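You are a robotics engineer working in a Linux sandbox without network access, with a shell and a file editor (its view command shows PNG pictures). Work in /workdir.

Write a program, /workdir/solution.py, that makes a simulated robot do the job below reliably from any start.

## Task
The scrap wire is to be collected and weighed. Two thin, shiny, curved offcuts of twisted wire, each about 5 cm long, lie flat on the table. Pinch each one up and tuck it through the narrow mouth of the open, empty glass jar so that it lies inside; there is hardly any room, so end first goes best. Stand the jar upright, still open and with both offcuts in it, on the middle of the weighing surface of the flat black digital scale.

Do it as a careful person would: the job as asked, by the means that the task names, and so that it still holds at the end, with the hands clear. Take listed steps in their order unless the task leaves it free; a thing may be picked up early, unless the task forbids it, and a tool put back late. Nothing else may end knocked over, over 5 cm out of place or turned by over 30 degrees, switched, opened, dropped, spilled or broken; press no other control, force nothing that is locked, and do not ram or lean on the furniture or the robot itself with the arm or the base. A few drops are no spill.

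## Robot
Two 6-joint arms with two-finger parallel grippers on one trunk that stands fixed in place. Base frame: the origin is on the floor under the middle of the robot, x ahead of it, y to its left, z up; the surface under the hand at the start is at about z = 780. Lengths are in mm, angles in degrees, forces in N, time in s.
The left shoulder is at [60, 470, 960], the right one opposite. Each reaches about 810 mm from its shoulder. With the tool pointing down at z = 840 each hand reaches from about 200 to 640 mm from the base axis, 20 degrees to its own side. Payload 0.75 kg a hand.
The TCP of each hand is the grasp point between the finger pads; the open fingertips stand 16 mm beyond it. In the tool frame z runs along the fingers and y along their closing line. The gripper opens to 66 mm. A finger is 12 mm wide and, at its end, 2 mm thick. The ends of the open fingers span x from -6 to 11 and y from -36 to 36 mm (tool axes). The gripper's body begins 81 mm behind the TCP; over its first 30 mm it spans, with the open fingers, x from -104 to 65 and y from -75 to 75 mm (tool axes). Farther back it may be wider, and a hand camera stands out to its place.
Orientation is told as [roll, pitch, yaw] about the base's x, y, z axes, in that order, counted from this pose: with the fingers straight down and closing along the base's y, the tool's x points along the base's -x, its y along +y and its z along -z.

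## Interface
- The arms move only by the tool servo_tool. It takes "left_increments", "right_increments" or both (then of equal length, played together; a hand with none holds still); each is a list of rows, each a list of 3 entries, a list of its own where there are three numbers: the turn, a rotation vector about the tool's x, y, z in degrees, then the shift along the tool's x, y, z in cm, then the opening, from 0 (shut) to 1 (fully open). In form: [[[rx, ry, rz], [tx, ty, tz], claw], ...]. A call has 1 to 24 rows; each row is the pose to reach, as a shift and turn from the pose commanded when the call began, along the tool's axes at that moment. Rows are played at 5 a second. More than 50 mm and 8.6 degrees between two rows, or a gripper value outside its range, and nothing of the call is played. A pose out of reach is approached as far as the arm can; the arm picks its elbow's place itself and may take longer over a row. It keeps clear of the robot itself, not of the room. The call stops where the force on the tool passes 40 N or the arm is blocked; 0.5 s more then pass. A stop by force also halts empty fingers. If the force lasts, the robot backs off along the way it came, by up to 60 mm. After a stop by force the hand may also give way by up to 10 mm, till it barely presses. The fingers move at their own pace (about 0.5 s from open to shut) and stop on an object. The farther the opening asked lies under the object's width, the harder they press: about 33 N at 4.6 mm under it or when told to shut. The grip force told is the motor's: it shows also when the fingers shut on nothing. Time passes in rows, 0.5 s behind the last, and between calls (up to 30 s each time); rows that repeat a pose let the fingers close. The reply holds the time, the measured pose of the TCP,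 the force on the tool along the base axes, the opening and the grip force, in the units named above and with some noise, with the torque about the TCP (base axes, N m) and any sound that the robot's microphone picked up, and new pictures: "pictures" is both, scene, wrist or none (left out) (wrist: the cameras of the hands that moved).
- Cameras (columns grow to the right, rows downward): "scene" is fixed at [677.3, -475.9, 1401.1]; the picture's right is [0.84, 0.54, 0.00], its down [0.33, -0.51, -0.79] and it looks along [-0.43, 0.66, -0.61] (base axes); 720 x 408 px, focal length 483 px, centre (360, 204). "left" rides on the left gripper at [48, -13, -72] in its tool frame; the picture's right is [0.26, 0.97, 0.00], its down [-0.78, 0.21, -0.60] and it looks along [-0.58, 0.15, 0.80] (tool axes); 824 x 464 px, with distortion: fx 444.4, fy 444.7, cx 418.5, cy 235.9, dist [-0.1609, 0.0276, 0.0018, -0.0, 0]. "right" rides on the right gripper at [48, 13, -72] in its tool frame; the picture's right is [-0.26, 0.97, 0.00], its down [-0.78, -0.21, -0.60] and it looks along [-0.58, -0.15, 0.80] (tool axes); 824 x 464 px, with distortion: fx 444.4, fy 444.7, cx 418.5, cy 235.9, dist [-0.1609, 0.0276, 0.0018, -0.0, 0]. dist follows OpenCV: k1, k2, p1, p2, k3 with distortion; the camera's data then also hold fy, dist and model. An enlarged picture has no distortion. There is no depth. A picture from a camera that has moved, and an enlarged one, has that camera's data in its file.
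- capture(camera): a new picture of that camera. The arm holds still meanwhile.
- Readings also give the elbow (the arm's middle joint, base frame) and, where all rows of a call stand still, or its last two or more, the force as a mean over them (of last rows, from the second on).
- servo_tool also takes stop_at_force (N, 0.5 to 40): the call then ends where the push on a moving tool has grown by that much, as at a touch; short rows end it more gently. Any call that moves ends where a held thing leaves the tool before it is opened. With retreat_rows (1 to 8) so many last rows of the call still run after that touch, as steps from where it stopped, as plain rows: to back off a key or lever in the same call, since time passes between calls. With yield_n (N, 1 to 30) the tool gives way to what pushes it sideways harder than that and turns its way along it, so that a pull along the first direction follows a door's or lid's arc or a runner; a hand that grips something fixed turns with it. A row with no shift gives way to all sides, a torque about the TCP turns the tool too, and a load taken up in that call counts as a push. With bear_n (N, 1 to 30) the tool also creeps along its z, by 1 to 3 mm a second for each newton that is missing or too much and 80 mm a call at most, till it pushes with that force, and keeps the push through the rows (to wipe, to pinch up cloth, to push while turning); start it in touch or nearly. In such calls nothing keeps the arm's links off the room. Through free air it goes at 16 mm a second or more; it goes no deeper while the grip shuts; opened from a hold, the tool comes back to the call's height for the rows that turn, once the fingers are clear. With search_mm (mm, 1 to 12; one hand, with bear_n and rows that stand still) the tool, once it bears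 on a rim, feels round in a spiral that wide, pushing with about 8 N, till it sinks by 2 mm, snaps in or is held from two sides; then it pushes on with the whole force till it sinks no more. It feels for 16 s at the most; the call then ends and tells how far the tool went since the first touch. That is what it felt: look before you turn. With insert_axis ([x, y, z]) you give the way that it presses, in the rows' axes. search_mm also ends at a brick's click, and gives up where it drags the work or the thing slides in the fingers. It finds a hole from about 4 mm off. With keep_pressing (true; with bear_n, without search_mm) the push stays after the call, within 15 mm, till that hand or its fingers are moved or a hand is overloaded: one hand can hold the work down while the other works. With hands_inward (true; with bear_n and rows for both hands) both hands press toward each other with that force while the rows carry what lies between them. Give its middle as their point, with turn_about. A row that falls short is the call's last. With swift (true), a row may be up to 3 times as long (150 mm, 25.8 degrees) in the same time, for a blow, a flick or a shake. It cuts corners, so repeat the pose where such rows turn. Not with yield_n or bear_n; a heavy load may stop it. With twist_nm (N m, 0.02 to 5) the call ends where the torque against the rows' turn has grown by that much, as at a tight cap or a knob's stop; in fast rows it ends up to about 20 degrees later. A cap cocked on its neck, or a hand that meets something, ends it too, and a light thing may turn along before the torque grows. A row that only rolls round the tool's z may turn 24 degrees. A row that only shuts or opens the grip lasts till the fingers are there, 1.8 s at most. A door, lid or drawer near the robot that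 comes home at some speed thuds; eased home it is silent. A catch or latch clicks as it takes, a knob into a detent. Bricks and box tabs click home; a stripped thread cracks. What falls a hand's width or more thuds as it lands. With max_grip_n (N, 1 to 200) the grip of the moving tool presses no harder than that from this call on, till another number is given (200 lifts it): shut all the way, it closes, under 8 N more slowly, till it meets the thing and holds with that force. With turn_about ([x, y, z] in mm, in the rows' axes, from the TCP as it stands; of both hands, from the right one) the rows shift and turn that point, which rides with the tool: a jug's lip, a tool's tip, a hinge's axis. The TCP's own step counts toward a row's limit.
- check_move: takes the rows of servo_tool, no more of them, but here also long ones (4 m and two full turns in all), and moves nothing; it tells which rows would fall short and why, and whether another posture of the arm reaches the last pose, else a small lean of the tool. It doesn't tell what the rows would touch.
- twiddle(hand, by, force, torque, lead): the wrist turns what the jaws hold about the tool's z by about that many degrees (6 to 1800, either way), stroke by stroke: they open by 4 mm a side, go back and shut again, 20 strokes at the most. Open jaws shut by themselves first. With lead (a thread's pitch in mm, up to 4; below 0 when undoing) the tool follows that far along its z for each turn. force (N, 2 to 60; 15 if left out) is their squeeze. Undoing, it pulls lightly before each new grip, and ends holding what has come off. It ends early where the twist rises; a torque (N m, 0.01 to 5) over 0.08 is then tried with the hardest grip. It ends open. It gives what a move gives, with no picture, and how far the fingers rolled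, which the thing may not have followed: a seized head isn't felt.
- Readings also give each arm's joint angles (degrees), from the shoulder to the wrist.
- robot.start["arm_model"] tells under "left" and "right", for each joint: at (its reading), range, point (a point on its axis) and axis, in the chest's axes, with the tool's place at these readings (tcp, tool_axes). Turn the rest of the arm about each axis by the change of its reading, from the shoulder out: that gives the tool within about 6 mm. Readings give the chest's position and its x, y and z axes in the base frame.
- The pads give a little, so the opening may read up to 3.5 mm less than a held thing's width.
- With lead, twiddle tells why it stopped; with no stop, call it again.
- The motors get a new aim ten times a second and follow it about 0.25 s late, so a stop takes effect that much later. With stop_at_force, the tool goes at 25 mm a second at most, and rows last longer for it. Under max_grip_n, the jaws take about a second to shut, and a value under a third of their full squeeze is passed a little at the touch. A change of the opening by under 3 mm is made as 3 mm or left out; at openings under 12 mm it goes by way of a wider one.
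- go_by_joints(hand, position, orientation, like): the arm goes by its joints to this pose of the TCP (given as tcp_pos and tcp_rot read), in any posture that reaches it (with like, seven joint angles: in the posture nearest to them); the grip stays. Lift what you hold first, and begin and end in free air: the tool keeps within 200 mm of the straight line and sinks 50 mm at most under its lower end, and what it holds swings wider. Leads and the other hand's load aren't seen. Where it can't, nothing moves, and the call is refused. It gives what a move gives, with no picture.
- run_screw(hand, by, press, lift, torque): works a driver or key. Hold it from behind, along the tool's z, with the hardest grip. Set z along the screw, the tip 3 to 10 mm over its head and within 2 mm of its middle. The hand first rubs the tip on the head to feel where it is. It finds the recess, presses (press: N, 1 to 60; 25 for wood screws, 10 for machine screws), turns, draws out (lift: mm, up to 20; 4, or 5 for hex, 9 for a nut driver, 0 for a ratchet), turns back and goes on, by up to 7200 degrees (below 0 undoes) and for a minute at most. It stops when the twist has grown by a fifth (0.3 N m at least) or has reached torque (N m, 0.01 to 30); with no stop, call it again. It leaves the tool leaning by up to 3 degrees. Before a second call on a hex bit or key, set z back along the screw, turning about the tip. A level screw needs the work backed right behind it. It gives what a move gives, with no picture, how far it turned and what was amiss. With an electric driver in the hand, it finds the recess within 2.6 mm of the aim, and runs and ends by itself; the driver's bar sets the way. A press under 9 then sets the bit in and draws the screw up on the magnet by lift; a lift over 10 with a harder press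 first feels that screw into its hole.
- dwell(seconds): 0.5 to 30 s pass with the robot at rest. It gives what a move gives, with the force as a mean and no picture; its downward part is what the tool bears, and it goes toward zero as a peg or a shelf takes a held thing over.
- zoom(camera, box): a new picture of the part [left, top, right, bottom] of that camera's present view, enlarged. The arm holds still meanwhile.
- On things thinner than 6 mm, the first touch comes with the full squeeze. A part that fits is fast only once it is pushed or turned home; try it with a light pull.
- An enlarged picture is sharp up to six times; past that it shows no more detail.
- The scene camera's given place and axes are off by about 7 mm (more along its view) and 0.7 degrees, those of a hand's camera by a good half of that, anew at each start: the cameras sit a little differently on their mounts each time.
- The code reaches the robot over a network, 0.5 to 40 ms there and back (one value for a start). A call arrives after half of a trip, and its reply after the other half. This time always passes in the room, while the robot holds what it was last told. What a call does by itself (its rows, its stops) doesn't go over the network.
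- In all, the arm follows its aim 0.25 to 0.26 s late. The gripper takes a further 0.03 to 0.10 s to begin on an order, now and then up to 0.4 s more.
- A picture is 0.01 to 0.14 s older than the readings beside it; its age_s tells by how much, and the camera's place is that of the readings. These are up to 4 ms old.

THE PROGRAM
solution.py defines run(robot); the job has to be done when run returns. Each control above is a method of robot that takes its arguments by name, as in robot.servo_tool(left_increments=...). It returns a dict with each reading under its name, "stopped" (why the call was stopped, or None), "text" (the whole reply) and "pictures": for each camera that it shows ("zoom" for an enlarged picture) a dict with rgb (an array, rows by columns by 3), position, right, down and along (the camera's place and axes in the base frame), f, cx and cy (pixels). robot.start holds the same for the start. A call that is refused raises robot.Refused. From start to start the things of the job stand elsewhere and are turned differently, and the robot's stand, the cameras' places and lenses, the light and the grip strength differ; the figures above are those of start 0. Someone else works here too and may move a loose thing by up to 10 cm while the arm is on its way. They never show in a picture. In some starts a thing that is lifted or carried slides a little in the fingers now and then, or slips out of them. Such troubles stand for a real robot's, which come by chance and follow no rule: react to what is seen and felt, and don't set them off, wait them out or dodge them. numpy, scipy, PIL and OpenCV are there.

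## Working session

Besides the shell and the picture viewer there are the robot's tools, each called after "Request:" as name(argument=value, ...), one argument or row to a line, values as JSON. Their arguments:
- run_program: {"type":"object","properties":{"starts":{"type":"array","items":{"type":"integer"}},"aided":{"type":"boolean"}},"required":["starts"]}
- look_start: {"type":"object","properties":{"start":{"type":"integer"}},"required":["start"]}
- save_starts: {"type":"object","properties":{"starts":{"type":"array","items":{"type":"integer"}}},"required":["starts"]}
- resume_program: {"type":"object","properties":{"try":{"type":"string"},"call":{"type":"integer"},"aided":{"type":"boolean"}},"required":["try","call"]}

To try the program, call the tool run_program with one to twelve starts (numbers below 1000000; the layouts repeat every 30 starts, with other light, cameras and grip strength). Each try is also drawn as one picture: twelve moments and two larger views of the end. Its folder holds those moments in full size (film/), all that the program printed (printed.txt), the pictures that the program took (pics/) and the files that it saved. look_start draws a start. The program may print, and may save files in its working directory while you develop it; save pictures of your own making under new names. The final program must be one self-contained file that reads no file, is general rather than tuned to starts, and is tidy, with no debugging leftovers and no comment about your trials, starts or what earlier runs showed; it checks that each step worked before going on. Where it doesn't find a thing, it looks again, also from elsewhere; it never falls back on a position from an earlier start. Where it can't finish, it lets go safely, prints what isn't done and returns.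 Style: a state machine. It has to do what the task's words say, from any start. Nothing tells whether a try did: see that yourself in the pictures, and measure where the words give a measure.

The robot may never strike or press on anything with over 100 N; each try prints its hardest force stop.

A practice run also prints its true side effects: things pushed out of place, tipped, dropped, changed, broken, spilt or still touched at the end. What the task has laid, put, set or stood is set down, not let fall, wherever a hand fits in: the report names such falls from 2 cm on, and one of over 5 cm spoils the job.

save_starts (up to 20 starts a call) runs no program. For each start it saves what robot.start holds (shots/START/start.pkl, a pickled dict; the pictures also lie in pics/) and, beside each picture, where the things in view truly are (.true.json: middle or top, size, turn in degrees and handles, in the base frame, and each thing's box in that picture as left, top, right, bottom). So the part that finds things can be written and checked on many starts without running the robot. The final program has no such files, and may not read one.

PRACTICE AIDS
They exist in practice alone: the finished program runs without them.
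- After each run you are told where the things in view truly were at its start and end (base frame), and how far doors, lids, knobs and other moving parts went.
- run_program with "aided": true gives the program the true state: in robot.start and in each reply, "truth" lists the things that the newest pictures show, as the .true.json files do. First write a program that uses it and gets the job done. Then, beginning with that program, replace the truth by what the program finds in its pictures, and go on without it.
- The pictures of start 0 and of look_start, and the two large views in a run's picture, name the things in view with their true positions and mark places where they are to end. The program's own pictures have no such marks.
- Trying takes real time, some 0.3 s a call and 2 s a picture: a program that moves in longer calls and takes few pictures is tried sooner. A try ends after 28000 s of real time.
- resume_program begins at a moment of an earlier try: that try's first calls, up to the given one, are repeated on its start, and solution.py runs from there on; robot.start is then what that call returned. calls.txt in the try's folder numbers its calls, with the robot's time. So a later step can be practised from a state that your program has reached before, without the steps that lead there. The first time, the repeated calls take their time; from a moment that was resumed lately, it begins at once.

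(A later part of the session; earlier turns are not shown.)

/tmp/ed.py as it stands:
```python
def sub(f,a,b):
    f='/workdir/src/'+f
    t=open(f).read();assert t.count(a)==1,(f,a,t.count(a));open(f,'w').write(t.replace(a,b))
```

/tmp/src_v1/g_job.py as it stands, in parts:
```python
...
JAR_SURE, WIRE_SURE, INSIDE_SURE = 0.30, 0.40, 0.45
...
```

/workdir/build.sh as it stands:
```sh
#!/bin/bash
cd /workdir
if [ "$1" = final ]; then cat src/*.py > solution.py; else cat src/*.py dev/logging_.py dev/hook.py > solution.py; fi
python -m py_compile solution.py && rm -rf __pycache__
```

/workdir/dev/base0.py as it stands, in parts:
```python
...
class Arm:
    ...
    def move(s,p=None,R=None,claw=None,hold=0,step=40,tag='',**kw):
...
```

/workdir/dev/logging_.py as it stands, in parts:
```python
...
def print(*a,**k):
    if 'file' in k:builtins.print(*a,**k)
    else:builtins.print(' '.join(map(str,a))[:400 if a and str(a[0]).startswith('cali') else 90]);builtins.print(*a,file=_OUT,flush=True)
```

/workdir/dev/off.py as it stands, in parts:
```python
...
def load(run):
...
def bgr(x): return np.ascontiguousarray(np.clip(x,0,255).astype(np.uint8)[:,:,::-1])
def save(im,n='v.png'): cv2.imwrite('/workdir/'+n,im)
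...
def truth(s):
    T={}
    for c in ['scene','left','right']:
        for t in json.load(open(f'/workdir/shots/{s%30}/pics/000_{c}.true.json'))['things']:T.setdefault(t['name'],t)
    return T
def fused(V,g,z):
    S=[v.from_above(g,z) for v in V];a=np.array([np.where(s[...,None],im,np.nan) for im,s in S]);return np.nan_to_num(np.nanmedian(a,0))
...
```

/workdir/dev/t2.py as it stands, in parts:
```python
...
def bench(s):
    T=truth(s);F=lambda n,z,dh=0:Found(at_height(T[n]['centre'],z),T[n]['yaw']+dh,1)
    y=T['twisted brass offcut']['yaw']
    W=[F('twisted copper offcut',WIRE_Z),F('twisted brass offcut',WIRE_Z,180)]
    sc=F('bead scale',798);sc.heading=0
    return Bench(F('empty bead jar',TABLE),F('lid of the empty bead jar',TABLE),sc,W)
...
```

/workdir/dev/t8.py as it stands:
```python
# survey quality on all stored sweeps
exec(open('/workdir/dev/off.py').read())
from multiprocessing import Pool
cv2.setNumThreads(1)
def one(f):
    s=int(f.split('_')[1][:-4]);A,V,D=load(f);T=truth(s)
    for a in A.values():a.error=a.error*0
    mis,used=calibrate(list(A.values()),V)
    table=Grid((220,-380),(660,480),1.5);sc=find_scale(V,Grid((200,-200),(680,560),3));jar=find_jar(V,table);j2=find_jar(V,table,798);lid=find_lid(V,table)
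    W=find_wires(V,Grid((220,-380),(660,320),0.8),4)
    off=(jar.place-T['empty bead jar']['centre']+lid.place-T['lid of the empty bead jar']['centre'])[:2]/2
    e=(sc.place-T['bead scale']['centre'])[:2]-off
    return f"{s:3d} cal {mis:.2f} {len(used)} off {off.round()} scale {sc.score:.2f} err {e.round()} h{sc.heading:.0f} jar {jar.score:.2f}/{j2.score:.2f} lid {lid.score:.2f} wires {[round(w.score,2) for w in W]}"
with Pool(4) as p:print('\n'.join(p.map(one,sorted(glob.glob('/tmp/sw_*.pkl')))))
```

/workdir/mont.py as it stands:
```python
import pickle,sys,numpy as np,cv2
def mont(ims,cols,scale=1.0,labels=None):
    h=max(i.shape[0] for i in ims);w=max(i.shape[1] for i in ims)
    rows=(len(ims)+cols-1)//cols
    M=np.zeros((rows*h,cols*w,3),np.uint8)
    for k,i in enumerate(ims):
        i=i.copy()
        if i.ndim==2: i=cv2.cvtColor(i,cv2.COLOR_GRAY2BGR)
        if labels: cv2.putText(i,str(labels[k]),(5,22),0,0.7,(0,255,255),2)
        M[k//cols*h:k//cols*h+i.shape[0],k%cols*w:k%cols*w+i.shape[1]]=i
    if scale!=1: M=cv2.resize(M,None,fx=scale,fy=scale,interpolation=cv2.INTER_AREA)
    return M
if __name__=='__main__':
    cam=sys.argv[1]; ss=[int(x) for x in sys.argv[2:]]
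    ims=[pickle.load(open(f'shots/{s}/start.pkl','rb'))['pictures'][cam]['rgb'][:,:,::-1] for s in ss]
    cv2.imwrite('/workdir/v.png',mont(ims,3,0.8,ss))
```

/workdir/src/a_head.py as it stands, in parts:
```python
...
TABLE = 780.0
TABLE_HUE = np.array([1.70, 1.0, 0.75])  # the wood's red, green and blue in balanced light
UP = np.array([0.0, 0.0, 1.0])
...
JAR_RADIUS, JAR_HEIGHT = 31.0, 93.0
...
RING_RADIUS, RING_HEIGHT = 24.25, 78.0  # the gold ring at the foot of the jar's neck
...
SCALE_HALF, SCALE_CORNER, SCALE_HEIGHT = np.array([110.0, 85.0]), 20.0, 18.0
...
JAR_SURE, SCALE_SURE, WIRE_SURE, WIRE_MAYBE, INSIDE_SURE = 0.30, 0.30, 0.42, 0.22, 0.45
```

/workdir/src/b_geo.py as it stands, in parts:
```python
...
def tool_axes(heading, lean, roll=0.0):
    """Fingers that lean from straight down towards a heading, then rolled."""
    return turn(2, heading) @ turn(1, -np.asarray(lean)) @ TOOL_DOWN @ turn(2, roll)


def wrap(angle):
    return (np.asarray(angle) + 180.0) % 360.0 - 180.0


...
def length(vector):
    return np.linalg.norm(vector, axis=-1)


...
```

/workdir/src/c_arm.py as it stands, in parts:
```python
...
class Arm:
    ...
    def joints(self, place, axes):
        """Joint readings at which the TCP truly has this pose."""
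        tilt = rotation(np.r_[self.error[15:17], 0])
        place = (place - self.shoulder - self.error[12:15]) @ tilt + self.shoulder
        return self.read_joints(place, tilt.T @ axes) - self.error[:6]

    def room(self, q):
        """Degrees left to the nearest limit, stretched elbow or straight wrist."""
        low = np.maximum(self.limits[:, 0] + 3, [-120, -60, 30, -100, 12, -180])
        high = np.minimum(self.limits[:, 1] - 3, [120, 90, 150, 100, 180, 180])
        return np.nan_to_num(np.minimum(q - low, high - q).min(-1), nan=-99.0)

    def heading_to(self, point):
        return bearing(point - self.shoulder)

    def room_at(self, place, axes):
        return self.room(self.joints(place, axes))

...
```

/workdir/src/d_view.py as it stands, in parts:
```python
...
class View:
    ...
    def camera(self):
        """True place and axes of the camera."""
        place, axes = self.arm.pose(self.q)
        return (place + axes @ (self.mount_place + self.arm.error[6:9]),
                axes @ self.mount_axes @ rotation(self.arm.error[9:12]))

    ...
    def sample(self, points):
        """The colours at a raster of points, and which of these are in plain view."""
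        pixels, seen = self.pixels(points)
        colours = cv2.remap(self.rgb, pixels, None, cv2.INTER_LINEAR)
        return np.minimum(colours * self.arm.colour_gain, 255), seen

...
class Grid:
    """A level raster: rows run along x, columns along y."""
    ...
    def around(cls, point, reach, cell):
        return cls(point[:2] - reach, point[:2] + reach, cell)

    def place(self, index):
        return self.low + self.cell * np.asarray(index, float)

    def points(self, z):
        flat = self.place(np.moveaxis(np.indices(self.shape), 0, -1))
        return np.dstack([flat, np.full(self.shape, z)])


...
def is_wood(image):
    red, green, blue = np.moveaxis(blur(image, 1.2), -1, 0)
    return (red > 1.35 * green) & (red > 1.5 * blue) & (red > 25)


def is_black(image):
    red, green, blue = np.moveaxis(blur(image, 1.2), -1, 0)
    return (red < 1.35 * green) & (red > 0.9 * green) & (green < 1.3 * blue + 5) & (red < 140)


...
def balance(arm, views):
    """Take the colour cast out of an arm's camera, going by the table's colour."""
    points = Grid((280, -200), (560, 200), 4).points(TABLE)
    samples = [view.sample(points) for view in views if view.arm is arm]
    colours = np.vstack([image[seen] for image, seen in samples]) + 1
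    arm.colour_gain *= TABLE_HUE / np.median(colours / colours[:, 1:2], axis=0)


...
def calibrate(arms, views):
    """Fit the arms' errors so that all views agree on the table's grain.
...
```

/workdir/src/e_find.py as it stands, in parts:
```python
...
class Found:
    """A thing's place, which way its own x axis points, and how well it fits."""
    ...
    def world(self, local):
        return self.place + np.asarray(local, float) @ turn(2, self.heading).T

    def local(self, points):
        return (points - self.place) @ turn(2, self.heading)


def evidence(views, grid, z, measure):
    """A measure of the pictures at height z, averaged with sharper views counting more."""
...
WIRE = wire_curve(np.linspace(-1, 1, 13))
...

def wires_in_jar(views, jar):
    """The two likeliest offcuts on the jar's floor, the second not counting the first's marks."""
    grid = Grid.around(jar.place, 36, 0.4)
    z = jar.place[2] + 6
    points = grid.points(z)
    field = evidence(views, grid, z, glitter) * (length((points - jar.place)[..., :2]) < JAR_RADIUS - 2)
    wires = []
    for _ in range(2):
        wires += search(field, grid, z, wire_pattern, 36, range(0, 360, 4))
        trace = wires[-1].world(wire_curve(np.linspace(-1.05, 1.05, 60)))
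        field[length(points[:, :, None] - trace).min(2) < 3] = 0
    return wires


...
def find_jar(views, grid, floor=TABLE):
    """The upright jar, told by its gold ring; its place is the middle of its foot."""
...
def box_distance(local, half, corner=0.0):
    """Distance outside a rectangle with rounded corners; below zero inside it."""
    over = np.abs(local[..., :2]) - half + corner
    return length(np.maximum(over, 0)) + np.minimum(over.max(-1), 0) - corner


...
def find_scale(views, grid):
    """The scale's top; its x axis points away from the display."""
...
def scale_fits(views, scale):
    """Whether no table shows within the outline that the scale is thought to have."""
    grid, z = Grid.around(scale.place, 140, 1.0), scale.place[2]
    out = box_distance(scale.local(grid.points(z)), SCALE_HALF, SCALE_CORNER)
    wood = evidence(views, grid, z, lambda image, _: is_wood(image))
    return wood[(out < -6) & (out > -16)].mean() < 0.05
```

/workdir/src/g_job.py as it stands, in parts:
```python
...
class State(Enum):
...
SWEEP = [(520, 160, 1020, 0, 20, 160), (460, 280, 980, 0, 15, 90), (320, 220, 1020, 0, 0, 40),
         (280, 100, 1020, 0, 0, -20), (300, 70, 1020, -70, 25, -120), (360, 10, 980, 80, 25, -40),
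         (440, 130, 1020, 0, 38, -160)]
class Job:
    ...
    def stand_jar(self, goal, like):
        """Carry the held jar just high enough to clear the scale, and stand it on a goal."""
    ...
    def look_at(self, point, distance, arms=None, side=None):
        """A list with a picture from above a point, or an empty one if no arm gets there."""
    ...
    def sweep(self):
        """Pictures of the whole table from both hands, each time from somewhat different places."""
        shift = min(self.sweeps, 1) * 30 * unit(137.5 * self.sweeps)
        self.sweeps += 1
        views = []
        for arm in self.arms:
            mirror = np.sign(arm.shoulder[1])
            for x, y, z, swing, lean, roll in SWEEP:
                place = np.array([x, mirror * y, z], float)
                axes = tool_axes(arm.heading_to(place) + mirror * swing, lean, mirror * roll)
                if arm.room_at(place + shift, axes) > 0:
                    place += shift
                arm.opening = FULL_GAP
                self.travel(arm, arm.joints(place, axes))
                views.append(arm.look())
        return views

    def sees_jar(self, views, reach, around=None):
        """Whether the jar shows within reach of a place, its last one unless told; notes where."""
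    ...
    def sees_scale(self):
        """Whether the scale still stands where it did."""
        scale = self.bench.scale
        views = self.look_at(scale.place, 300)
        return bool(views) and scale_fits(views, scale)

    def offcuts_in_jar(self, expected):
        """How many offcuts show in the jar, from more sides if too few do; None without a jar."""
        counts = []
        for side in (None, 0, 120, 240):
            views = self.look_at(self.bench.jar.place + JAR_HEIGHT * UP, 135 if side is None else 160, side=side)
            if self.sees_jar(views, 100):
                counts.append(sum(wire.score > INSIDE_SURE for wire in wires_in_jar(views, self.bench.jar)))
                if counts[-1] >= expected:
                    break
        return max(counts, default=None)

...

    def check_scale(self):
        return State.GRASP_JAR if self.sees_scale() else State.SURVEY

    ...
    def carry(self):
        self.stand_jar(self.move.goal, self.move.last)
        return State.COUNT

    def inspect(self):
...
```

```bash
cd /workdir && ls /tmp/sw_*.pkl && cat > dev/t9.py <<'EOF'
exec(open('/workdir/dev/off.py').read())
ims=[]
for s in sys.argv[1:]:
    A,V,D=load(f'/tmp/sw_{s}.pkl')
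    g=Grid((200,-200),(680,560),2);z=TABLE+SCALE_HEIGHT
    f=evidence(V,g,z,blackness).clip(-1,1)
    im=bgr(fused(V,g,z));e=cv2.cvtColor(np.uint8(128+127*f),cv2.COLOR_GRAY2BGR)
    ims.append(np.hstack([im,e]))
    print(s,[a.colour_gain for a in A.values()],truth(int(s))['bead scale']['centre'])
save(cv2.resize(np.vstack(ims),None,fx=1.5,fy=1.5))
EOF
python dev/t9.py 36 63
```

```text
/tmp/sw_0.pkl
/tmp/sw_1.pkl
/tmp/sw_2.pkl
/tmp/sw_3.pkl
/tmp/sw_33.pkl
/tmp/sw_36.pkl
/tmp/sw_37.pkl
/tmp/sw_39.pkl
/tmp/sw_42.pkl
/tmp/sw_45.pkl
/tmp/sw_5.pkl
/tmp/sw_51.pkl
/tmp/sw_57.pkl
/tmp/sw_6.pkl
/tmp/sw_63.pkl
/tmp/sw_66.pkl
/tmp/sw_70.pkl
/tmp/sw_75.pkl
/tmp/sw_8.pkl
/tmp/sw_81.pkl
/tmp/sw_87.pkl
/tmp/sw_9.pkl
36 [array([1.1666667 , 1.        , 0.93907565], dtype=float32), array([0.96835446, 1.        , 0.9781011 ], dtype=float32)] [420.0, 300.0, 789.0]
63 [array([0.9460251, 1.       , 1.0434783], dtype=float32), array([0.9661202, 1.       , 1.0625   ], dtype=float32)] [470.0, 250.0, 789.0]
```

View /workdir/v.png

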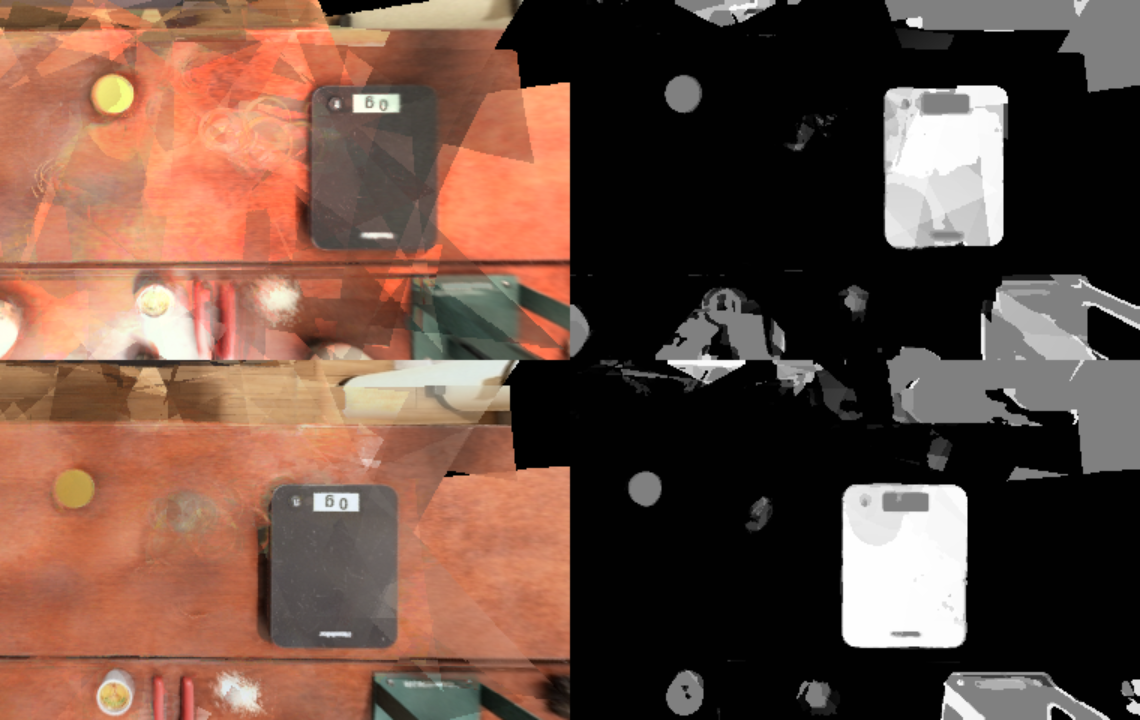

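```bash
cd /workdir && cat > dev/t10.py <<'EOF'
exec(open('/workdir/dev/off.py').read())
A,V,D=load('/tmp/sw_36.pkl')
G=Grid((200,-200),(680,560),3)
print(find_scale(V,G).place,find_scale(V,G).score,[a.colour_gain for a in A.values()])
for a in A.values():a.error=a.error*0
print(calibrate(list(A.values()),V)[0],[a.colour_gain for a in A.values()])
print(find_scale(V,G).place,find_scale(V,G).score)
g=Grid((200,-200),(680,560),2);z=TABLE+SCALE_HEIGHT
f=evidence(V,g,z,blackness).clip(-1,1)
im=bgr(fused(V,g,z));e=cv2.cvtColor(np.uint8(128+127*f),cv2.COLOR_GRAY2BGR)
save(cv2.resize(np.hstack([im,e]),None,fx=1.5,fy=1.5))
sc=Found(np.array([420,300,798.]),0,1)
P=Grid((370,250),(500,350),2).points(798)
for v in V:
    im,seen=v.sample(P)
    if seen.mean()>.2:print(v.arm.side,np.percentile(im[seen],[5,50,95],axis=0).round().tolist(),is_black(im)[seen].mean().round(2),is_wood(im)[seen].mean().round(2))
EOF
python dev/t10.py
```

```text
[422. 302. 798.] 0.4947513937950134 [array([1.1666667 , 1.        , 0.93907565], dtype=float32), array([0.96835446, 1.        , 0.9781011 ], dtype=float32)]
0.24819278805397255 [array([1.348047  , 1.        , 0.93856394], dtype=float32), array([0.9740829, 1.       , 0.9719535], dtype=float32)]
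[681. 416. 798.] 0.10553038865327835
left [[117.0, 81.0, 77.0], [144.0, 99.0, 93.0], [160.0, 112.0, 105.0]] 0.0 0.98
left [[136.0, 90.0, 84.0], [154.0, 103.0, 98.0], [241.0, 172.0, 166.0]] 0.0 0.75
left [[132.0, 89.0, 82.0], [166.0, 112.0, 102.0], [185.0, 126.0, 115.0]] 0.0 1.0
left [[133.0, 91.0, 85.0], [144.0, 99.0, 92.0], [153.0, 104.0, 97.0]] 0.0 1.0
left [[92.0, 60.0, 55.0], [100.0, 67.0, 62.0], [116.0, 78.0, 73.0]] 0.0 1.0
right [[59.0, 56.0, 53.0], [66.0, 62.0, 58.0], [72.0, 68.0, 64.0]] 1.0 0.0
right [[79.0, 74.0, 68.0], [85.0, 80.0, 74.0], [92.0, 86.0, 79.0]] 1.0 0.0
right [[71.0, 67.0, 63.0], [75.0, 71.0, 67.0], [81.0, 77.0, 73.0]] 1.0 0.0
```

View /workdir/v.png

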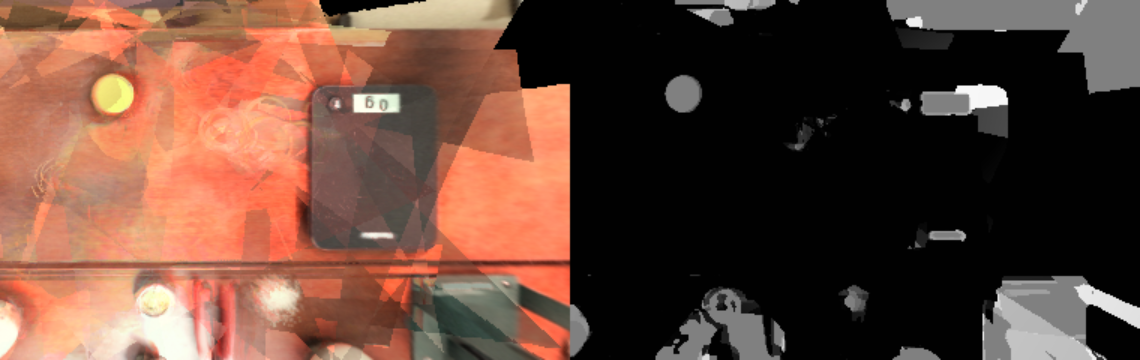

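```bash
cd /workdir && cat > dev/t11.py <<'EOF'
exec(open('/workdir/dev/off.py').read())
for f in sorted(glob.glob('/tmp/sw_*.pkl')):
    s=int(f.split('_')[1][:-4]);A,V,D=load(f);T=truth(s);c=np.array(T['bead scale']['centre'])
    out=f'{s:3d}'
    for a in A.values():
        a.colour_gain=np.ones(3,np.float32)
        P=Grid((280,-200),(560,200),4).points(TABLE)
        col=np.vstack([im[se] for im,se in (v.sample(P) for v in V if v.arm is a)])+1
        ok=col.max(1)<240
        r=col/col[:,1:2]
        P=Grid(c[:2]-45,c[:2]+45,3).points(798)
        b=np.vstack([im[se] for im,se in (v.sample(P) for v in V if v.arm is a)])+1
        m=np.median(r[ok],0);g=TABLE_HUE/m;b=b*g;br=b/b[:,1:2]
        out+=f" | unsat {ok.mean():.2f} all {np.median(r[:,0]):.2f} ok {m[0]:.2f} {m[2]:.2f} wood5% {np.percentile(r[ok,0]*g[0],[10,25]).round(2)} blk {np.percentile(br[:,0],[5,50,90]).round(2) if len(b) else ''} R {np.percentile(b[:,0],90).round() if len(b) else ''}"
    print(out)
EOF
python dev/t11.py
```

```text
  0 | unsat 0.98 all 1.62 ok 1.63 0.76 wood5% [1.21 1.48] blk [1.06 1.11 1.14] R 95.0 | unsat 0.89 all 1.67 ok 1.69 0.74 wood5% [1.33 1.56] blk [1.06 1.08 1.1 ] R 122.0
  1 | unsat 0.97 all 1.59 ok 1.59 0.81 wood5% [1.21 1.51] blk [1.07 1.1  1.13] R 97.0 | unsat 1.00 all 1.68 ok 1.68 0.78 wood5% [1.22 1.51] blk [1.04 1.06 1.08] R 77.0
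  2 | unsat 0.84 all 1.59 ok 1.62 0.80 wood5% [1.14 1.26] blk [1.06 1.14 1.17] R 162.0 | unsat 0.68 all 1.64 ok 1.69 0.79 wood5% [1.11 1.5 ] blk [1.08 1.1  1.12] R 145.0
  3 | unsat 0.88 all 1.56 ok 1.59 0.78 wood5% [1.17 1.35] blk [1.07 1.12 1.16] R 123.0 | unsat 0.87 all 1.63 ok 1.66 0.75 wood5% [1.28 1.55] blk [1.08 1.09 1.11] R 146.0
 33 | unsat 0.92 all 1.70 ok 1.74 0.69 wood5% [1.14 1.37] blk [1.02 1.09 1.13] R 159.0 | unsat 0.92 all 1.86 ok 1.90 0.66 wood5% [1.21 1.45] blk [1.07 1.09 1.1 ] R 83.0
 36 | unsat 0.12 all 1.46 ok 1.73 0.80 wood5% [1.26 1.53] blk [1.05 1.08 1.1 ] R 122.0 | unsat 0.97 all 1.76 ok 1.76 0.76 wood5% [1.36 1.56] blk [1.02 1.05 1.07] R 88.0
 37 | unsat 0.98 all 1.73 ok 1.74 0.71 wood5% [1.18 1.49] blk [1.04 1.12 1.15] R 92.0 | unsat 1.00 all 1.74 ok 1.74 0.70 wood5% [1.21 1.54] blk [1.09 1.11 1.12] R 127.0
 39 | unsat 0.97 all 1.63 ok 1.64 0.83 wood5% [1.2 1.5] blk [1.04 1.08 1.11] R 84.0 | unsat 0.96 all 1.74 ok 1.76 0.80 wood5% [1.24 1.5 ] blk [0.94 1.04 1.08] R 125.0
 42 | unsat 0.88 all 1.55 ok 1.59 0.80 wood5% [1.22 1.44] blk [1.09 1.16 1.18] R 127.0 | unsat 0.97 all 1.63 ok 1.64 0.77 wood5% [1.22 1.49] blk [0.97 1.09 1.11] R 129.0
 45 | unsat 0.99 all 1.67 ok 1.67 0.76 wood5% [1.2 1.5] blk [1.03 1.11 1.13] R 77.0 | unsat 0.90 all 1.79 ok 1.82 0.74 wood5% [1.33 1.53] blk [0.98 1.11 1.14] R 125.0
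  5 | unsat 0.93 all 1.76 ok 1.78 0.72 wood5% [1.14 1.44] blk [1.02 1.13 1.16] R 73.0 | unsat 1.00 all 1.79 ok 1.79 0.75 wood5% [1.17 1.41] blk [0.96 1.1  1.15] R 51.0
 51 | unsat 0.99 all 1.75 ok 1.75 0.75 wood5% [1.14 1.47] blk [1.03 1.09 1.12] R 82.0 | unsat 0.94 all 1.78 ok 1.79 0.73 wood5% [1.38 1.55] blk [0.96 1.09 1.1 ] R 151.0
 57 | unsat 0.90 all 1.62 ok 1.65 0.75 wood5% [1.15 1.49] blk [1.04 1.12 1.16] R 130.0 | unsat 0.73 all 1.55 ok 1.61 0.77 wood5% [1.3  1.53] blk [1.08 1.1  1.11] R 143.0
  6 | unsat 0.98 all 1.68 ok 1.68 0.77 wood5% [1.17 1.46] blk [1.08 1.1  1.14] R 66.0 | unsat 0.98 all 1.62 ok 1.63 0.78 wood5% [1.23 1.47] blk [1.1  1.12 1.14] R 102.0
 63 | unsat 0.82 all 1.80 ok 1.82 0.72 wood5% [1.16 1.54] blk [1.04 1.08 1.13] R 126.0 | unsat 0.98 all 1.76 ok 1.76 0.70 wood5% [1.22 1.54] blk [1.06 1.07 1.08] R 133.0
 66 | unsat 0.96 all 1.72 ok 1.75 0.75 wood5% [1.17 1.33] blk [1.11 1.18 1.22] R 74.0 | unsat 0.93 all 1.70 ok 1.73 0.74 wood5% [1.21 1.46] blk [1.11 1.14 1.16] R 92.0
 70 | unsat 0.96 all 1.81 ok 1.82 0.66 wood5% [1.29 1.54] blk [1.08 1.12 1.19] R 90.0 | unsat 0.96 all 1.81 ok 1.82 0.66 wood5% [1.36 1.56] blk [1.01 1.1  1.11] R 120.0
 75 | unsat 0.98 all 1.61 ok 1.62 0.81 wood5% [1.36 1.54] blk [1.07 1.11 1.13] R 82.0 | unsat 0.95 all 1.71 ok 1.72 0.79 wood5% [1.38 1.55] blk [0.94 1.08 1.1 ] R 150.0
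  8 | unsat 0.93 all 1.65 ok 1.66 0.78 wood5% [1.24 1.49] blk [1.05 1.13 1.16] R 112.0 | unsat 0.95 all 1.74 ok 1.75 0.77 wood5% [1.37 1.54] blk [1.08 1.09 1.11] R 125.0
 81 | unsat 0.94 all 1.51 ok 1.54 0.83 wood5% [1.21 1.4 ] blk [1.11 1.16 1.2 ] R 98.0 | unsat 1.00 all 1.72 ok 1.72 0.76 wood5% [1.2  1.46] blk [0.98 1.1  1.12] R 109.0
 87 | unsat 0.98 all 1.75 ok 1.76 0.77 wood5% [1.11 1.38] blk [1.05 1.12 1.15] R 84.0 | unsat 1.00 all 1.62 ok 1.62 0.81 wood5% [1.15 1.32] blk [1.06 1.15 1.18] R 78.0
  9 | unsat 0.98 all 1.61 ok 1.62 0.81 wood5% [1.14 1.29] blk [1.04 1.13 1.17] R 97.0 | unsat 0.97 all 1.73 ok 1.74 0.79 wood5% [1.16 1.43] blk [0.93 1.07 1.1 ] R 146.0
```

```bash
cd /workdir && python - <<'EOF'
exec(open('/tmp/ed.py').read())
sub('d_view.py','''    """Take the colour cast out of an arm's camera, going by the table's colour."""
    points = Grid((280, -200), (560, 200), 4).points(TABLE)
    samples = [view.sample(points) for view in views if view.arm is arm]
    colours = np.vstack([image[seen] for image, seen in samples]) + 1
    arm.colour_gain *= TABLE_HUE / np.median(colours / colours[:, 1:2], axis=0)
''','''    """Take the colour cast out of an arm's camera, going by the table where it isn't overexposed."""
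    arm.colour_gain = np.ones(3, np.float32)
    points = Grid((280, -200), (560, 200), 4).points(TABLE)
    samples = [view.sample(points) for view in views if view.arm is arm]
    colours = np.vstack([image[seen & (image.max(2) < 240)] for image, seen in samples]) + 1
    if len(colours) > 300:
        arm.colour_gain *= TABLE_HUE / np.median(colours / colours[:, 1:2], axis=0)
''')
sub('d_view.py','(red < 140)','(red < 185)')
EOF
python dev/t8.py
```

```text
  0 cal 0.20 14 off [2. 0.] scale 0.76 err [-1. -1.] h0 jar 0.58/0.13 lid 0.85 wires [0.63, 0.51, 0.38, 0.3]
  1 cal 0.19 14 off [5. 2.] scale 0.79 err [-1. -0.] h0 jar 0.62/0.09 lid 0.90 wires [0.67, 0.58, 0.36, 0.34]
  2 cal 0.23 14 off [2. 4.] scale 0.73 err [-3. -1.] h0 jar 0.53/0.10 lid 0.79 wires [0.62, 0.52, 0.33, 0.28]
  3 cal 0.22 14 off [ 1. -4.] scale 0.80 err [ 2. -2.] h0 jar 0.64/0.10 lid 0.75 wires [0.62, 0.58, 0.33, 0.31]
 33 cal 0.21 14 off [ 1. -3.] scale 0.79 err [ 2. -2.] h0 jar 0.60/0.08 lid 0.79 wires [0.67, 0.63, 0.37, 0.29]
 36 cal 0.23 14 off [4. 0.] scale 0.75 err [-2. -1.] h0 jar 0.54/0.14 lid 0.91 wires [0.64, 0.56, 0.3, 0.27]
 37 cal 0.19 14 off [ 1. -1.] scale 0.83 err [ 1. -1.] h0 jar 0.66/0.10 lid 0.83 wires [0.66, 0.65, 0.32, 0.3]
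 39 cal 0.21 14 off [-6.  2.] scale 0.82 err [-1. -0.] h0 jar 0.61/0.11 lid 0.89 wires [0.6, 0.54, 0.33, 0.22]
 42 cal 0.21 14 off [0. 2.] scale 0.74 err [-1. -2.] h0 jar 0.63/0.10 lid 0.92 wires [0.64, 0.63, 0.31, 0.31]
 45 cal 0.25 14 off [-0.  5.] scale 0.75 err [-3. -1.] h0 jar 0.60/0.11 lid 0.89 wires [0.65, 0.52, 0.37, 0.35]
  5 cal 0.25 14 off [9. 1.] scale 0.70 err [-2. -0.] h0 jar 0.55/0.08 lid 0.88 wires [0.64, 0.59, 0.33, 0.28]
 51 cal 0.18 14 off [2. 1.] scale 0.79 err [-0. -1.] h0 jar 0.62/0.11 lid 0.85 wires [0.67, 0.65, 0.37, 0.31]
 57 cal 0.21 14 off [-2. -5.] scale 0.79 err [ 2. -1.] h0 jar 0.56/0.09 lid 0.84 wires [0.59, 0.55, 0.29, 0.25]
  6 cal 0.34 14 off [4. 1.] scale 0.70 err [-1. -3.] h0 jar 0.57/0.13 lid 0.89 wires [0.66, 0.63, 0.31, 0.31]
 63 cal 0.22 14 off [ 2. -3.] scale 0.86 err [ 2. -2.] h0 jar 0.75/0.11 lid 0.73 wires [0.62, 0.57, 0.31, 0.31]
 66 cal 0.21 14 off [4. 0.] scale 0.68 err [-0. -2.] h0 jar 0.56/0.13 lid 0.90 wires [0.7, 0.61, 0.38, 0.34]
 70 cal 0.21 14 off [2. 0.] scale 0.73 err [-1.  1.] h0 jar 0.66/0.10 lid 0.88 wires [0.64, 0.52, 0.32, 0.28]
 75 cal 0.22 14 off [-0.  5.] scale 0.77 err [-3. -2.] h0 jar 0.62/0.11 lid 0.90 wires [0.66, 0.59, 0.35, 0.3]
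  8 cal 0.20 14 off [-4.  1.] scale 0.84 err [-0. -1.] h0 jar 0.67/0.17 lid 0.89 wires [0.61, 0.52, 0.33, 0.22]
 81 cal 0.22 14 off [2. 2.] scale 0.69 err [ 0. -1.] h0 jar 0.58/0.08 lid 0.91 wires [0.6, 0.6, 0.38, 0.35]
 87 cal 0.23 14 off [-3. -5.] scale 0.78 err [ 2. -1.] h0 jar 0.53/0.10 lid 0.91 wires [0.72, 0.64, 0.41, 0.31]
  9 cal 0.25 14 off [-5.  3.] scale 0.74 err [-2. -2.] h0 jar 0.56/0.10 lid 0.88 wires [0.63, 0.59, 0.28, 0.26]
```

```bash
cd /workdir && cat dev/t7.py dev/t3.py; ls runs
```

```text
exec(open('/workdir/dev/off.py').read())
TG=thin_gold;R={}
for r in sorted(sum([glob.glob('/workdir/runs/'+a) for a in sys.argv[1:]],[])):
    r=r.split('/')[-1];A,V,D=load(r);s=int(r.split('start')[1])
    for i,v in enumerate(V[:45]):
        B=v.e.get('B')
        if not B or v.tag in('calibrate','survey','carry','pinch') or (v.tag=='grasp_jar' and v.gap<60):continue
        jar=B['jar']['place']
        if r=='012_start36':jar=np.array([375.6,102,780])
        for name,fn in(('old',gold),('new',TG)):
            thin_gold=fn
            vis=ring_in_view([v],jar)[0]
            t=find_jar([v],Grid.around(jar,33,1.0),jar[2])
            g=Grid.around(jar,260,1.5);f=evidence([v],g,jar[2]+78,fn);f[length((g.points(0)-jar)[...,:2])<36]=0
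            c,=search(f,g,jar[2],ring_pattern,33,[0]);c.score/=max(ring_in_view([v],c.place)[0],0.6)
            R.setdefault((v.tag,name),[]).append((vis,t.score,length(t.place-jar),c.score,r,i))
for k,x in sorted(R.items()):
    a=np.array([y[:4] for y in x]);ok=a[:,0]>0.5
    print(k,len(a),ok.sum(),'true',np.sort(a[ok,1])[:6].round(2),'med',np.median(a[ok,1]).round(2),'false',np.sort(a[:,3])[-4:].round(2),x[a[:,3].argmax()][4:])
exec(open('/workdir/dev/off.py').read())
ims=[];L=[]
for r in sys.argv[1:]:
    A,V,D=load(r)
    for i,v in enumerate(V):
        if v.tag=='count':
            jar=Found(**v.e['B']['jar']);g=Grid.around(jar.place,40,0.25);im,seen=v.from_above(g,jar.place[2]+6)
            g2=Grid.around(jar.place,40,0.4);f=evidence([v],g2,jar.place[2]+6,glitter)
            ims+=[bgr(im),cv2.resize(bgr(np.dstack([f*255]*3)),(320,320))];L+=[f'{r} {i}',' '.join(f'{w.score:.2f}' for w in wires_in_jar([v],jar))]
save(mont(ims,6,1,L))
003_start0
004_start1
005_start2
005_start5
006_start3
007_start1
007_start11
007_start17
007_start2
007_start28
007_start5
007_start7
007_start9
008_start0
009_start0
009_start1
010_start2
010_start3
010_start5
010_start6
010_start8
010_start9
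011_start33
011_start36
011_start37
011_start39
011_start42
011_start45
011_start51
011_start57
012_start36
012_start39
012_start51
012_start57
013_start39
013_start63
013_start66
013_start70
013_start75
013_start81
013_start87
```

```bash
cd /workdir && cat > dev/t12.py <<'EOF'
# margins of the checks on logged views
exec(open('/workdir/dev/off.py').read())
from multiprocessing import Pool
cv2.setNumThreads(1)
def one(r):
    A,V,D=load(r);out=[]
    for i,v in enumerate(V[:60]):
        B=v.e.get('B')
        if not B:continue
        if v.tag in('check_scale','inspect'):
            scale=Found(**B['scale']);res=[]
            for d in ((0,0),(12,0),(-12,0),(0,12),(0,-12)):
                sc=replace(scale,place=scale.place+[*d,0])
                grid, z = Grid.around(sc.place, 140, 1.0), sc.place[2]
                o = box_distance(sc.local(grid.points(z)), SCALE_HALF, SCALE_CORNER)
                wood = evidence([v], grid, z, lambda image, _: is_wood(image))
                res.append(wood[(o < -6) & (o > -16)].mean())
            f=find_scale([v],Grid.around(scale.place,200,3))
            out.append(f'{v.tag[:4]}{i}:{np.round(res,2)} own {(f.place-scale.place)[:2].round()} {f.heading-scale.heading:.0f} {f.score:.2f}')
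        if v.tag=='count':
            jar=Found(**B['jar']);j=find_jar([v],Grid.around(jar.place,40,1.0),jar.place[2])
            out.append(f'cnt{i}:z{jar.place[2]:.0f} {j.score:.2f} '+'/'.join(f'{w.score:.2f}' for w in wires_in_jar([v],j)))
    return r+'  '+'  '.join(out)
runs=sorted(x.split('/')[-1] for a in sys.argv[1:] for x in glob.glob('/workdir/runs/'+a))
with Pool(4) as p:print('\n'.join(p.map(one,runs)))
EOF
python dev/t12.py '011*' '012*' '013*' 2>&1 | cut -c1-520
```

```text
011_start33  cnt19:z780 0.61 0.88/0.21  cnt25:z780 0.58 0.83/0.80  cnt31:z798 0.50 0.74/0.75
011_start36  cnt19:z780 0.77 0.84/0.21  cnt40:z780 0.63 0.82/0.48  cnt46:z798 0.55 0.80/0.69
011_start37  cnt19:z780 0.58 0.89/0.17  cnt25:z780 0.62 0.80/0.65  cnt48:z798 0.55 0.70/0.60
011_start39  cnt19:z780 0.76 0.15/0.09  cnt25:z780 0.77 0.90/0.17  cnt31:z780 0.73 0.89/0.17  cnt37:z780 0.76 0.87/0.16
011_start42  cnt19:z780 0.68 0.87/0.19  cnt25:z780 0.69 0.80/0.73  cnt31:z798 0.42 0.78/0.82
011_start45  cnt19:z780 0.63 0.76/0.23  cnt25:z780 0.63 0.80/0.69  cnt31:z798 0.60 0.81/0.72
011_start51  cnt19:z780 0.70 0.87/0.24  cnt41:z780 0.69 0.84/0.23  cnt56:z780 0.69 0.74/0.57
011_start57  cnt19:z780 0.57 0.78/0.22  cnt28:z780 0.62 0.81/0.79  cnt34:z798 0.49 0.80/0.76
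012_start36  
012_start39  
012_start51  
012_start57  
013_start39  cnt16:z780 0.74 0.15/0.14  cnt36:z780 0.76 0.16/0.12  cnt42:z780 0.79 0.83/0.23  cnt44:z780 0.79 0.86/0.24  cnt50:z780 0.75 0.90/0.89  chec51:[0.   0.08 0.02 0.13 0.17] own [0. 1.] 0 0.56  cnt53:z798 0.74 0.82/0.81  insp54:[0.   0.   0.03 0.07 0.24] own [0. 2.] 0 0.43
013_start63  cnt16:z780 0.59 0.21/0.18  cnt22:z780 0.62 0.83/0.32  cnt41:z780 0.61 0.86/0.25  cnt47:z780 0.61 0.75/0.64  chec48:[0.   0.02 0.   0.15 0.01] own [1. 1.] 3 0.37
013_start66  
013_start70  
013_start75  cnt16:z780 0.53 0.49/0.31  cnt22:z780 0.73 0.83/0.20  cnt24:z780 0.72 0.90/0.15  cnt30:z780 0.74 0.81/0.74  chec31:[0.   0.06 0.03 0.12 0.2 ] own [0. 3.] 0 0.62  cnt33:z798 0.52 0.73/0.64  insp34:[0.   0.09 0.01 0.09 0.18] own [-2.  2.] 0 0.48
013_start81  cnt16:z780 0.71 0.08/0.08  cnt22:z780 0.69 0.76/0.15  cnt41:z780 0.71 0.75/0.15  cnt47:z780 0.76 0.71/0.61  chec48:[0.   0.14 0.01 0.07 0.24] own [0. 1.] -180 0.53  cnt50:z798 0.42 0.69/0.57  insp51:[0.   0.   0.05 0.06 0.22] own [1. 1.] 0 0.41
013_start87  cnt16:z780 0.69 0.16/0.11  cnt22:z780 0.56 0.81/0.22  cnt41:z780 0.69 0.74/0.21  cnt47:z780 0.59 0.75/0.66  chec48:[0.   0.07 0.   0.21 0.1 ] own [-1. -2.] 0 0.46  cnt50:z798 0.60 0.70/0.61  insp51:[0.   0.   0.02 0.08 0.16] own [-1. -1.] 0 0.41
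```

```bash
cd /workdir && cat > dev/t13.py <<'EOF'
exec(open('/workdir/dev/off.py').read())
ims=[];L=[]
for a in sys.argv[1:]:
    r,ii=a.split(':');A,V,D=load(r)
    for i in map(int,ii.split(',')):
        v=V[i];jar=Found(**v.e['B']['jar']);g=Grid.around(jar.place,40,0.25);im,seen=v.from_above(g,jar.place[2]+6)
        g2=Grid.around(jar.place,40,0.4);f=evidence([v],g2,jar.place[2]+6,glitter);W=wires_in_jar([v],jar)
        e=cv2.resize(bgr(np.dstack([f*255]*3)),(320,320))
        for w in W:
            for p in w.world(WIRE):cv2.circle(e,tuple(int(x) for x in ((p[:2]-g.low)/.25)[::-1]),2,(0,0,255),-1)
        ims+=[bgr(im),e];L+=[f'{r} {i}',' '.join(f'{w.score:.2f}' for w in W)]
save(mont(ims,4,1,L))
EOF
python dev/t13.py 013_start75:16,30 011_start36:40 013_start63:22 013_start81:50 011_start51:56
```

```text
(no output)
```

View /workdir/v.png

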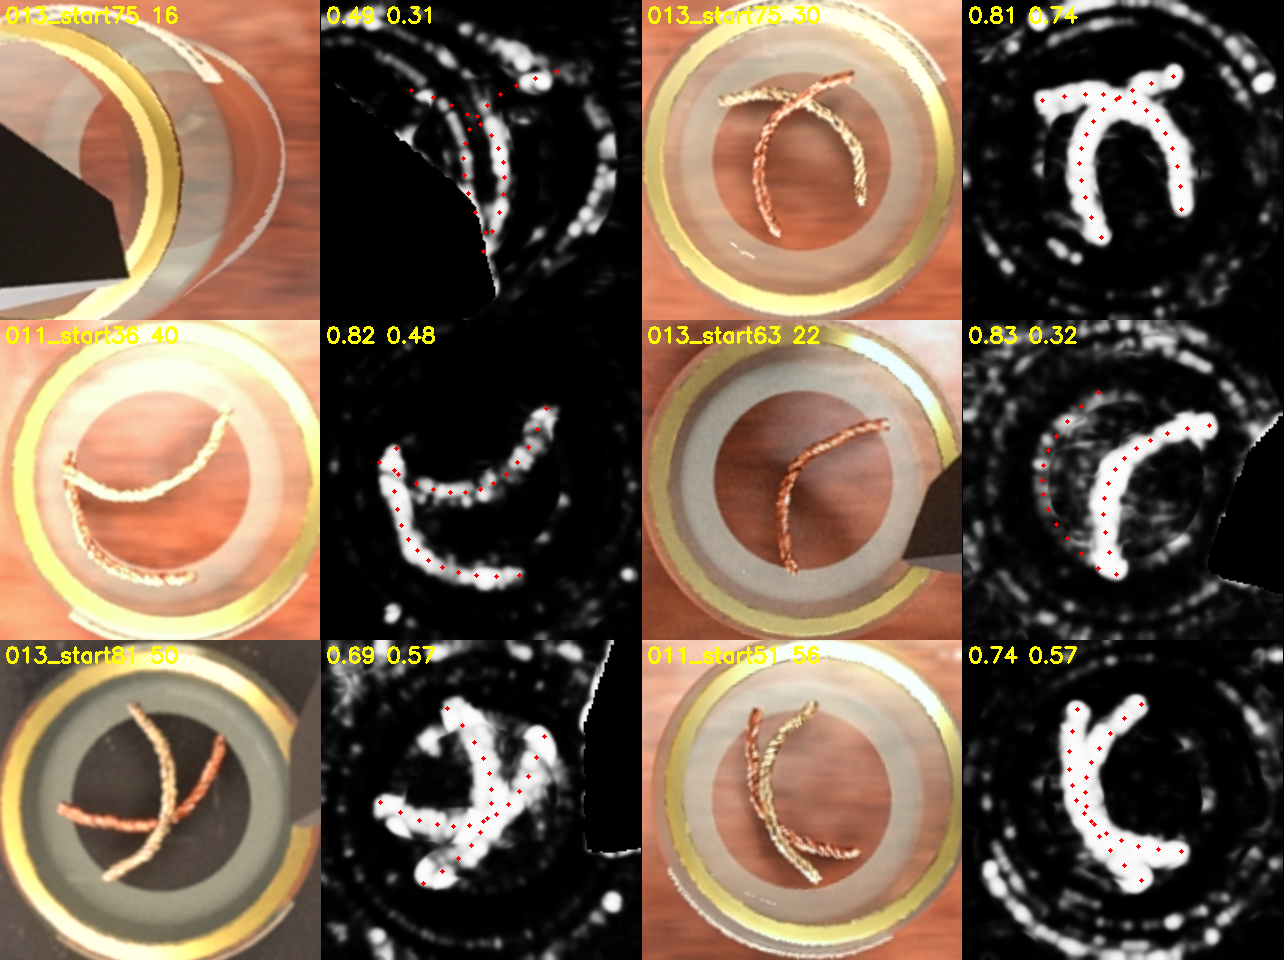

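```bash
cd /workdir && python - <<'EOF'
exec(open('/tmp/ed.py').read())
sub('e_find.py','''def wires_in_jar(views, jar):
    """The two likeliest offcuts on the jar's floor, the second not counting the first's marks."""
    grid = Grid.around(jar.place, 36, 0.4)
    z = jar.place[2] + 6
    points = grid.points(z)
    field = evidence(views, grid, z, glitter) * (length((points - jar.place)[..., :2]) < JAR_RADIUS - 2)
''','''def wires_in_jar(view, jar):
    """The two likeliest offcuts on the jar's floor, the second not counting the first's marks."""
    grid = Grid.around(jar.place, 36, 0.4)
    z = jar.place[2] + 6
    points, eye = grid.points(z), view.camera()[0]
    at_neck = eye + (points - eye) * (jar.place[2] + RING_HEIGHT - eye[2]) / (z - eye[2])
    floor, neck = (length((part - jar.place)[..., :2]) for part in (points, at_neck))
    field = evidence([view], grid, z, glitter) * (floor < JAR_RADIUS - 2) * (np.abs(neck - RING_RADIUS) > 4)
''')
sub('e_find.py','''    """Whether no table shows within the outline that the scale is thought to have."""
    grid, z = Grid.around(scale.place, 140, 1.0), scale.place[2]
    out = box_distance(scale.local(grid.points(z)), SCALE_HALF, SCALE_CORNER)
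    wood = evidence(views, grid, z, lambda image, _: is_wood(image))
    return wood[(out < -6) & (out > -16)].mean() < 0.05
''','''    """Whether the views show the scale where it is thought to be."""
    seen = find_scale(views, Grid.around(scale.place, 220, 3))
    askew = abs(wrap(2 * (seen.heading - scale.heading))) / 2
    return seen.score > SCALE_SURE and length(seen.place - scale.place) < 6 and askew < 8
''')
sub('g_job.py','''        """Whether the scale still stands where it did."""
        scale = self.bench.scale
        views = self.look_at(scale.place, 300)
        return bool(views) and scale_fits(views, scale)
''','''        """Whether the scale still stands where it did; a sweep that shows otherwise is kept."""
        scale = self.bench.scale
        if scale_fits(self.look_at(scale.place, 300), scale):
            return True
        views = self.sweep()
        self.views = [] if scale_fits(views, scale) else views
        return not self.views
''')
sub('g_job.py','''        for side in (None, 0, 120, 240):
            views = self.look_at(self.bench.jar.place + JAR_HEIGHT * UP, 135 if side is None else 160, side=side)
            if self.sees_jar(views, 100):
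                counts.append(sum(wire.score > INSIDE_SURE for wire in wires_in_jar(views, self.bench.jar)))
''','''        for side, distance in ((None, 135), (None, 160), (0, 160), (120, 160), (240, 160)):
            views = self.look_at(self.bench.jar.place + JAR_HEIGHT * UP, distance, side=side)
            if self.sees_jar(views, 100):
                counts.append(sum(wire.score > INSIDE_SURE for wire in wires_in_jar(*views, self.bench.jar)))
''')
sub('g_job.py','if arm.room_at(place + shift, axes) > 0:','if arm.room_at(place + shift, axes) > 14:')
EOF
sed -i 's/wires_in_jar(\[v\]/wires_in_jar(v/' dev/*.py
cat > dev/t14.py <<'EOF'
exec(open('/workdir/dev/off.py').read())
A,V,D=load('013_start75')
for arm in A.values():
    m=np.sign(arm.shoulder[1])
    for x,y,z,sw,le,ro in SWEEP+[(350,25,980,80,25,-40),(345,30,980,75,25,-40),(350,30,980,70,25,-40)]:
        p=np.array([x,m*y,z],float);ax=tool_axes(arm.heading_to(p)+m*sw,le,m*ro);q=arm.joints(p,ax)
        print(arm.side,(x,y,z),q.round(),arm.room(q).round())
EOF
python dev/t14.py;  python dev/t12.py '011*' '013*' 2>&1 | sed 's/chec[0-9]*:\[[^]]*\]/chk/g; s/insp[0-9]*:\[[^]]*\]/insp/g' | cut -c1-400
```

```text
left (520, 160, 1020) [  34.   26.   62.    2.   71. -161.] 11.0
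left (460, 280, 980) [ 25.   8.  96.   2.  60. -91.] 48.0
left (320, 220, 1020) [ 44.   1.  96.   2.  82. -41.] 41.0
left (280, 100, 1020) [59. 14. 79.  2. 87. 19.] 36.0
left (300, 70, 1020) [49. 17. 77. 27. 81. 36.] 42.0
left (360, 10, 980) [ 66.  41.  46. -23.  91. 127.] 16.0
left (440, 130, 1020) [ 42.   7.  97.   2.  38. 159.] 13.0
left (350, 25, 980) [ 66.  36.  55. -23.  88. 129.] 25.0
left (345, 30, 980) [ 66.  32.  62. -23.  83. 125.] 32.0
left (350, 30, 980) [ 66.  31.  63. -23.  81. 121.] 33.0
right (520, 160, 1020) [  34.   26.   63.   -2.   72. -161.] 11.0
right (460, 280, 980) [ 26.   8.  97.  -2.  61. -91.] 49.0
right (320, 220, 1020) [ 44.   1.  97.  -2.  83. -41.] 40.0
right (280, 100, 1020) [59. 14. 80. -2. 88. 19.] 35.0
right (300, 70, 1020) [49. 17. 78. 23. 82. 35.] 41.0
right (360, 10, 980) [ 66.  41.  47. -27.  92. 126.] 17.0
right (440, 130, 1020) [ 42.   7.  98.  -2.  39. 159.] 13.0
right (350, 25, 980) [ 66.  36.  56. -27.  89. 128.] 26.0
right (345, 30, 980) [ 66.  32.  63. -27.  85. 125.] 33.0
right (350, 30, 980) [ 66.  31.  64. -27.  82. 121.] 34.0
011_start33  cnt19:z780 0.61 0.89/0.21  cnt25:z780 0.58 0.83/0.80  cnt31:z798 0.50 0.75/0.74
011_start36  cnt19:z780 0.77 0.84/0.21  cnt40:z780 0.63 0.82/0.48  cnt46:z798 0.55 0.80/0.69
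011_start37  cnt19:z780 0.58 0.89/0.17  cnt25:z780 0.62 0.80/0.65  cnt48:z798 0.55 0.70/0.61
011_start39  cnt19:z780 0.76 0.15/0.09  cnt25:z780 0.77 0.90/0.17  cnt31:z780 0.73 0.89/0.17  cnt37:z780 0.76 0.87/0.16
011_start42  cnt19:z780 0.68 0.87/0.19  cnt25:z780 0.69 0.80/0.73  cnt31:z798 0.42 0.78/0.82
011_start45  cnt19:z780 0.63 0.76/0.23  cnt25:z780 0.63 0.80/0.69  cnt31:z798 0.60 0.81/0.72
011_start51  cnt19:z780 0.70 0.87/0.24  cnt41:z780 0.69 0.84/0.23  cnt56:z780 0.69 0.74/0.57
011_start57  cnt19:z780 0.57 0.78/0.22  cnt28:z780 0.62 0.81/0.79  cnt34:z798 0.49 0.80/0.76
013_start39  cnt16:z780 0.74 0.15/0.14  cnt36:z780 0.76 0.16/0.12  cnt42:z780 0.79 0.83/0.23  cnt44:z780 0.79 0.86/0.24  cnt50:z780 0.75 0.90/0.89  chk own [0. 1.] 0 0.56  cnt53:z798 0.74 0.82/0.81  insp own [0. 2.] 0 0.43
013_start63  cnt16:z780 0.59 0.21/0.18  cnt22:z780 0.62 0.83/0.32  cnt41:z780 0.61 0.86/0.25  cnt47:z780 0.61 0.75/0.64  chk own [1. 1.] 3 0.37
013_start66  
013_start70  
013_start75  cnt16:z780 0.53 0.24/0.22  cnt22:z780 0.73 0.83/0.20  cnt24:z780 0.72 0.90/0.15  cnt30:z780 0.74 0.81/0.74  chk own [0. 3.] 0 0.62  cnt33:z798 0.52 0.73/0.64  insp own [-2.  2.] 0 0.48
013_start81  cnt16:z780 0.71 0.08/0.08  cnt22:z780 0.69 0.76/0.15  cnt41:z780 0.71 0.75/0.15  cnt47:z780 0.76 0.71/0.61  chk own [0. 1.] -180 0.53  cnt50:z798 0.42 0.69/0.57  insp own [1. 1.] 0 0.41
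013_start87  cnt16:z780 0.69 0.16/0.11  cnt22:z780 0.56 0.81/0.22  cnt41:z780 0.69 0.74/0.21  cnt47:z780 0.59 0.75/0.66  chk own [-1. -2.] 0 0.46  cnt50:z798 0.60 0.70/0.61  insp own [-1. -1.] 0 0.41
```

```bash
cd /workdir && python - <<'EOF'
exec(open('/tmp/ed.py').read())
sub('g_job.py','if arm.room_at(place + shift, axes) > 14:','if arm.room_at(place + shift, axes) > 8:')
sub('g_job.py','min(self.sweeps, 1) * 30 *','min(self.sweeps, 1) * 20 *')
sub('g_job.py','(360, 10, 980, 80, 25, -40)','(350, 30, 980, 70, 25, -40)')
sub('g_job.py','''        self.stand_jar(self.move.goal, self.move.last)
        return State.COUNT''','''        self.stand_jar(self.move.goal, self.move.last)
        self.vain_searches = min(self.vain_searches, 2)     # the jar may have hidden an offcut
        return State.COUNT''')
EOF
./build.sh; wc -l solution.py
```

```text
1398 solution.py
```

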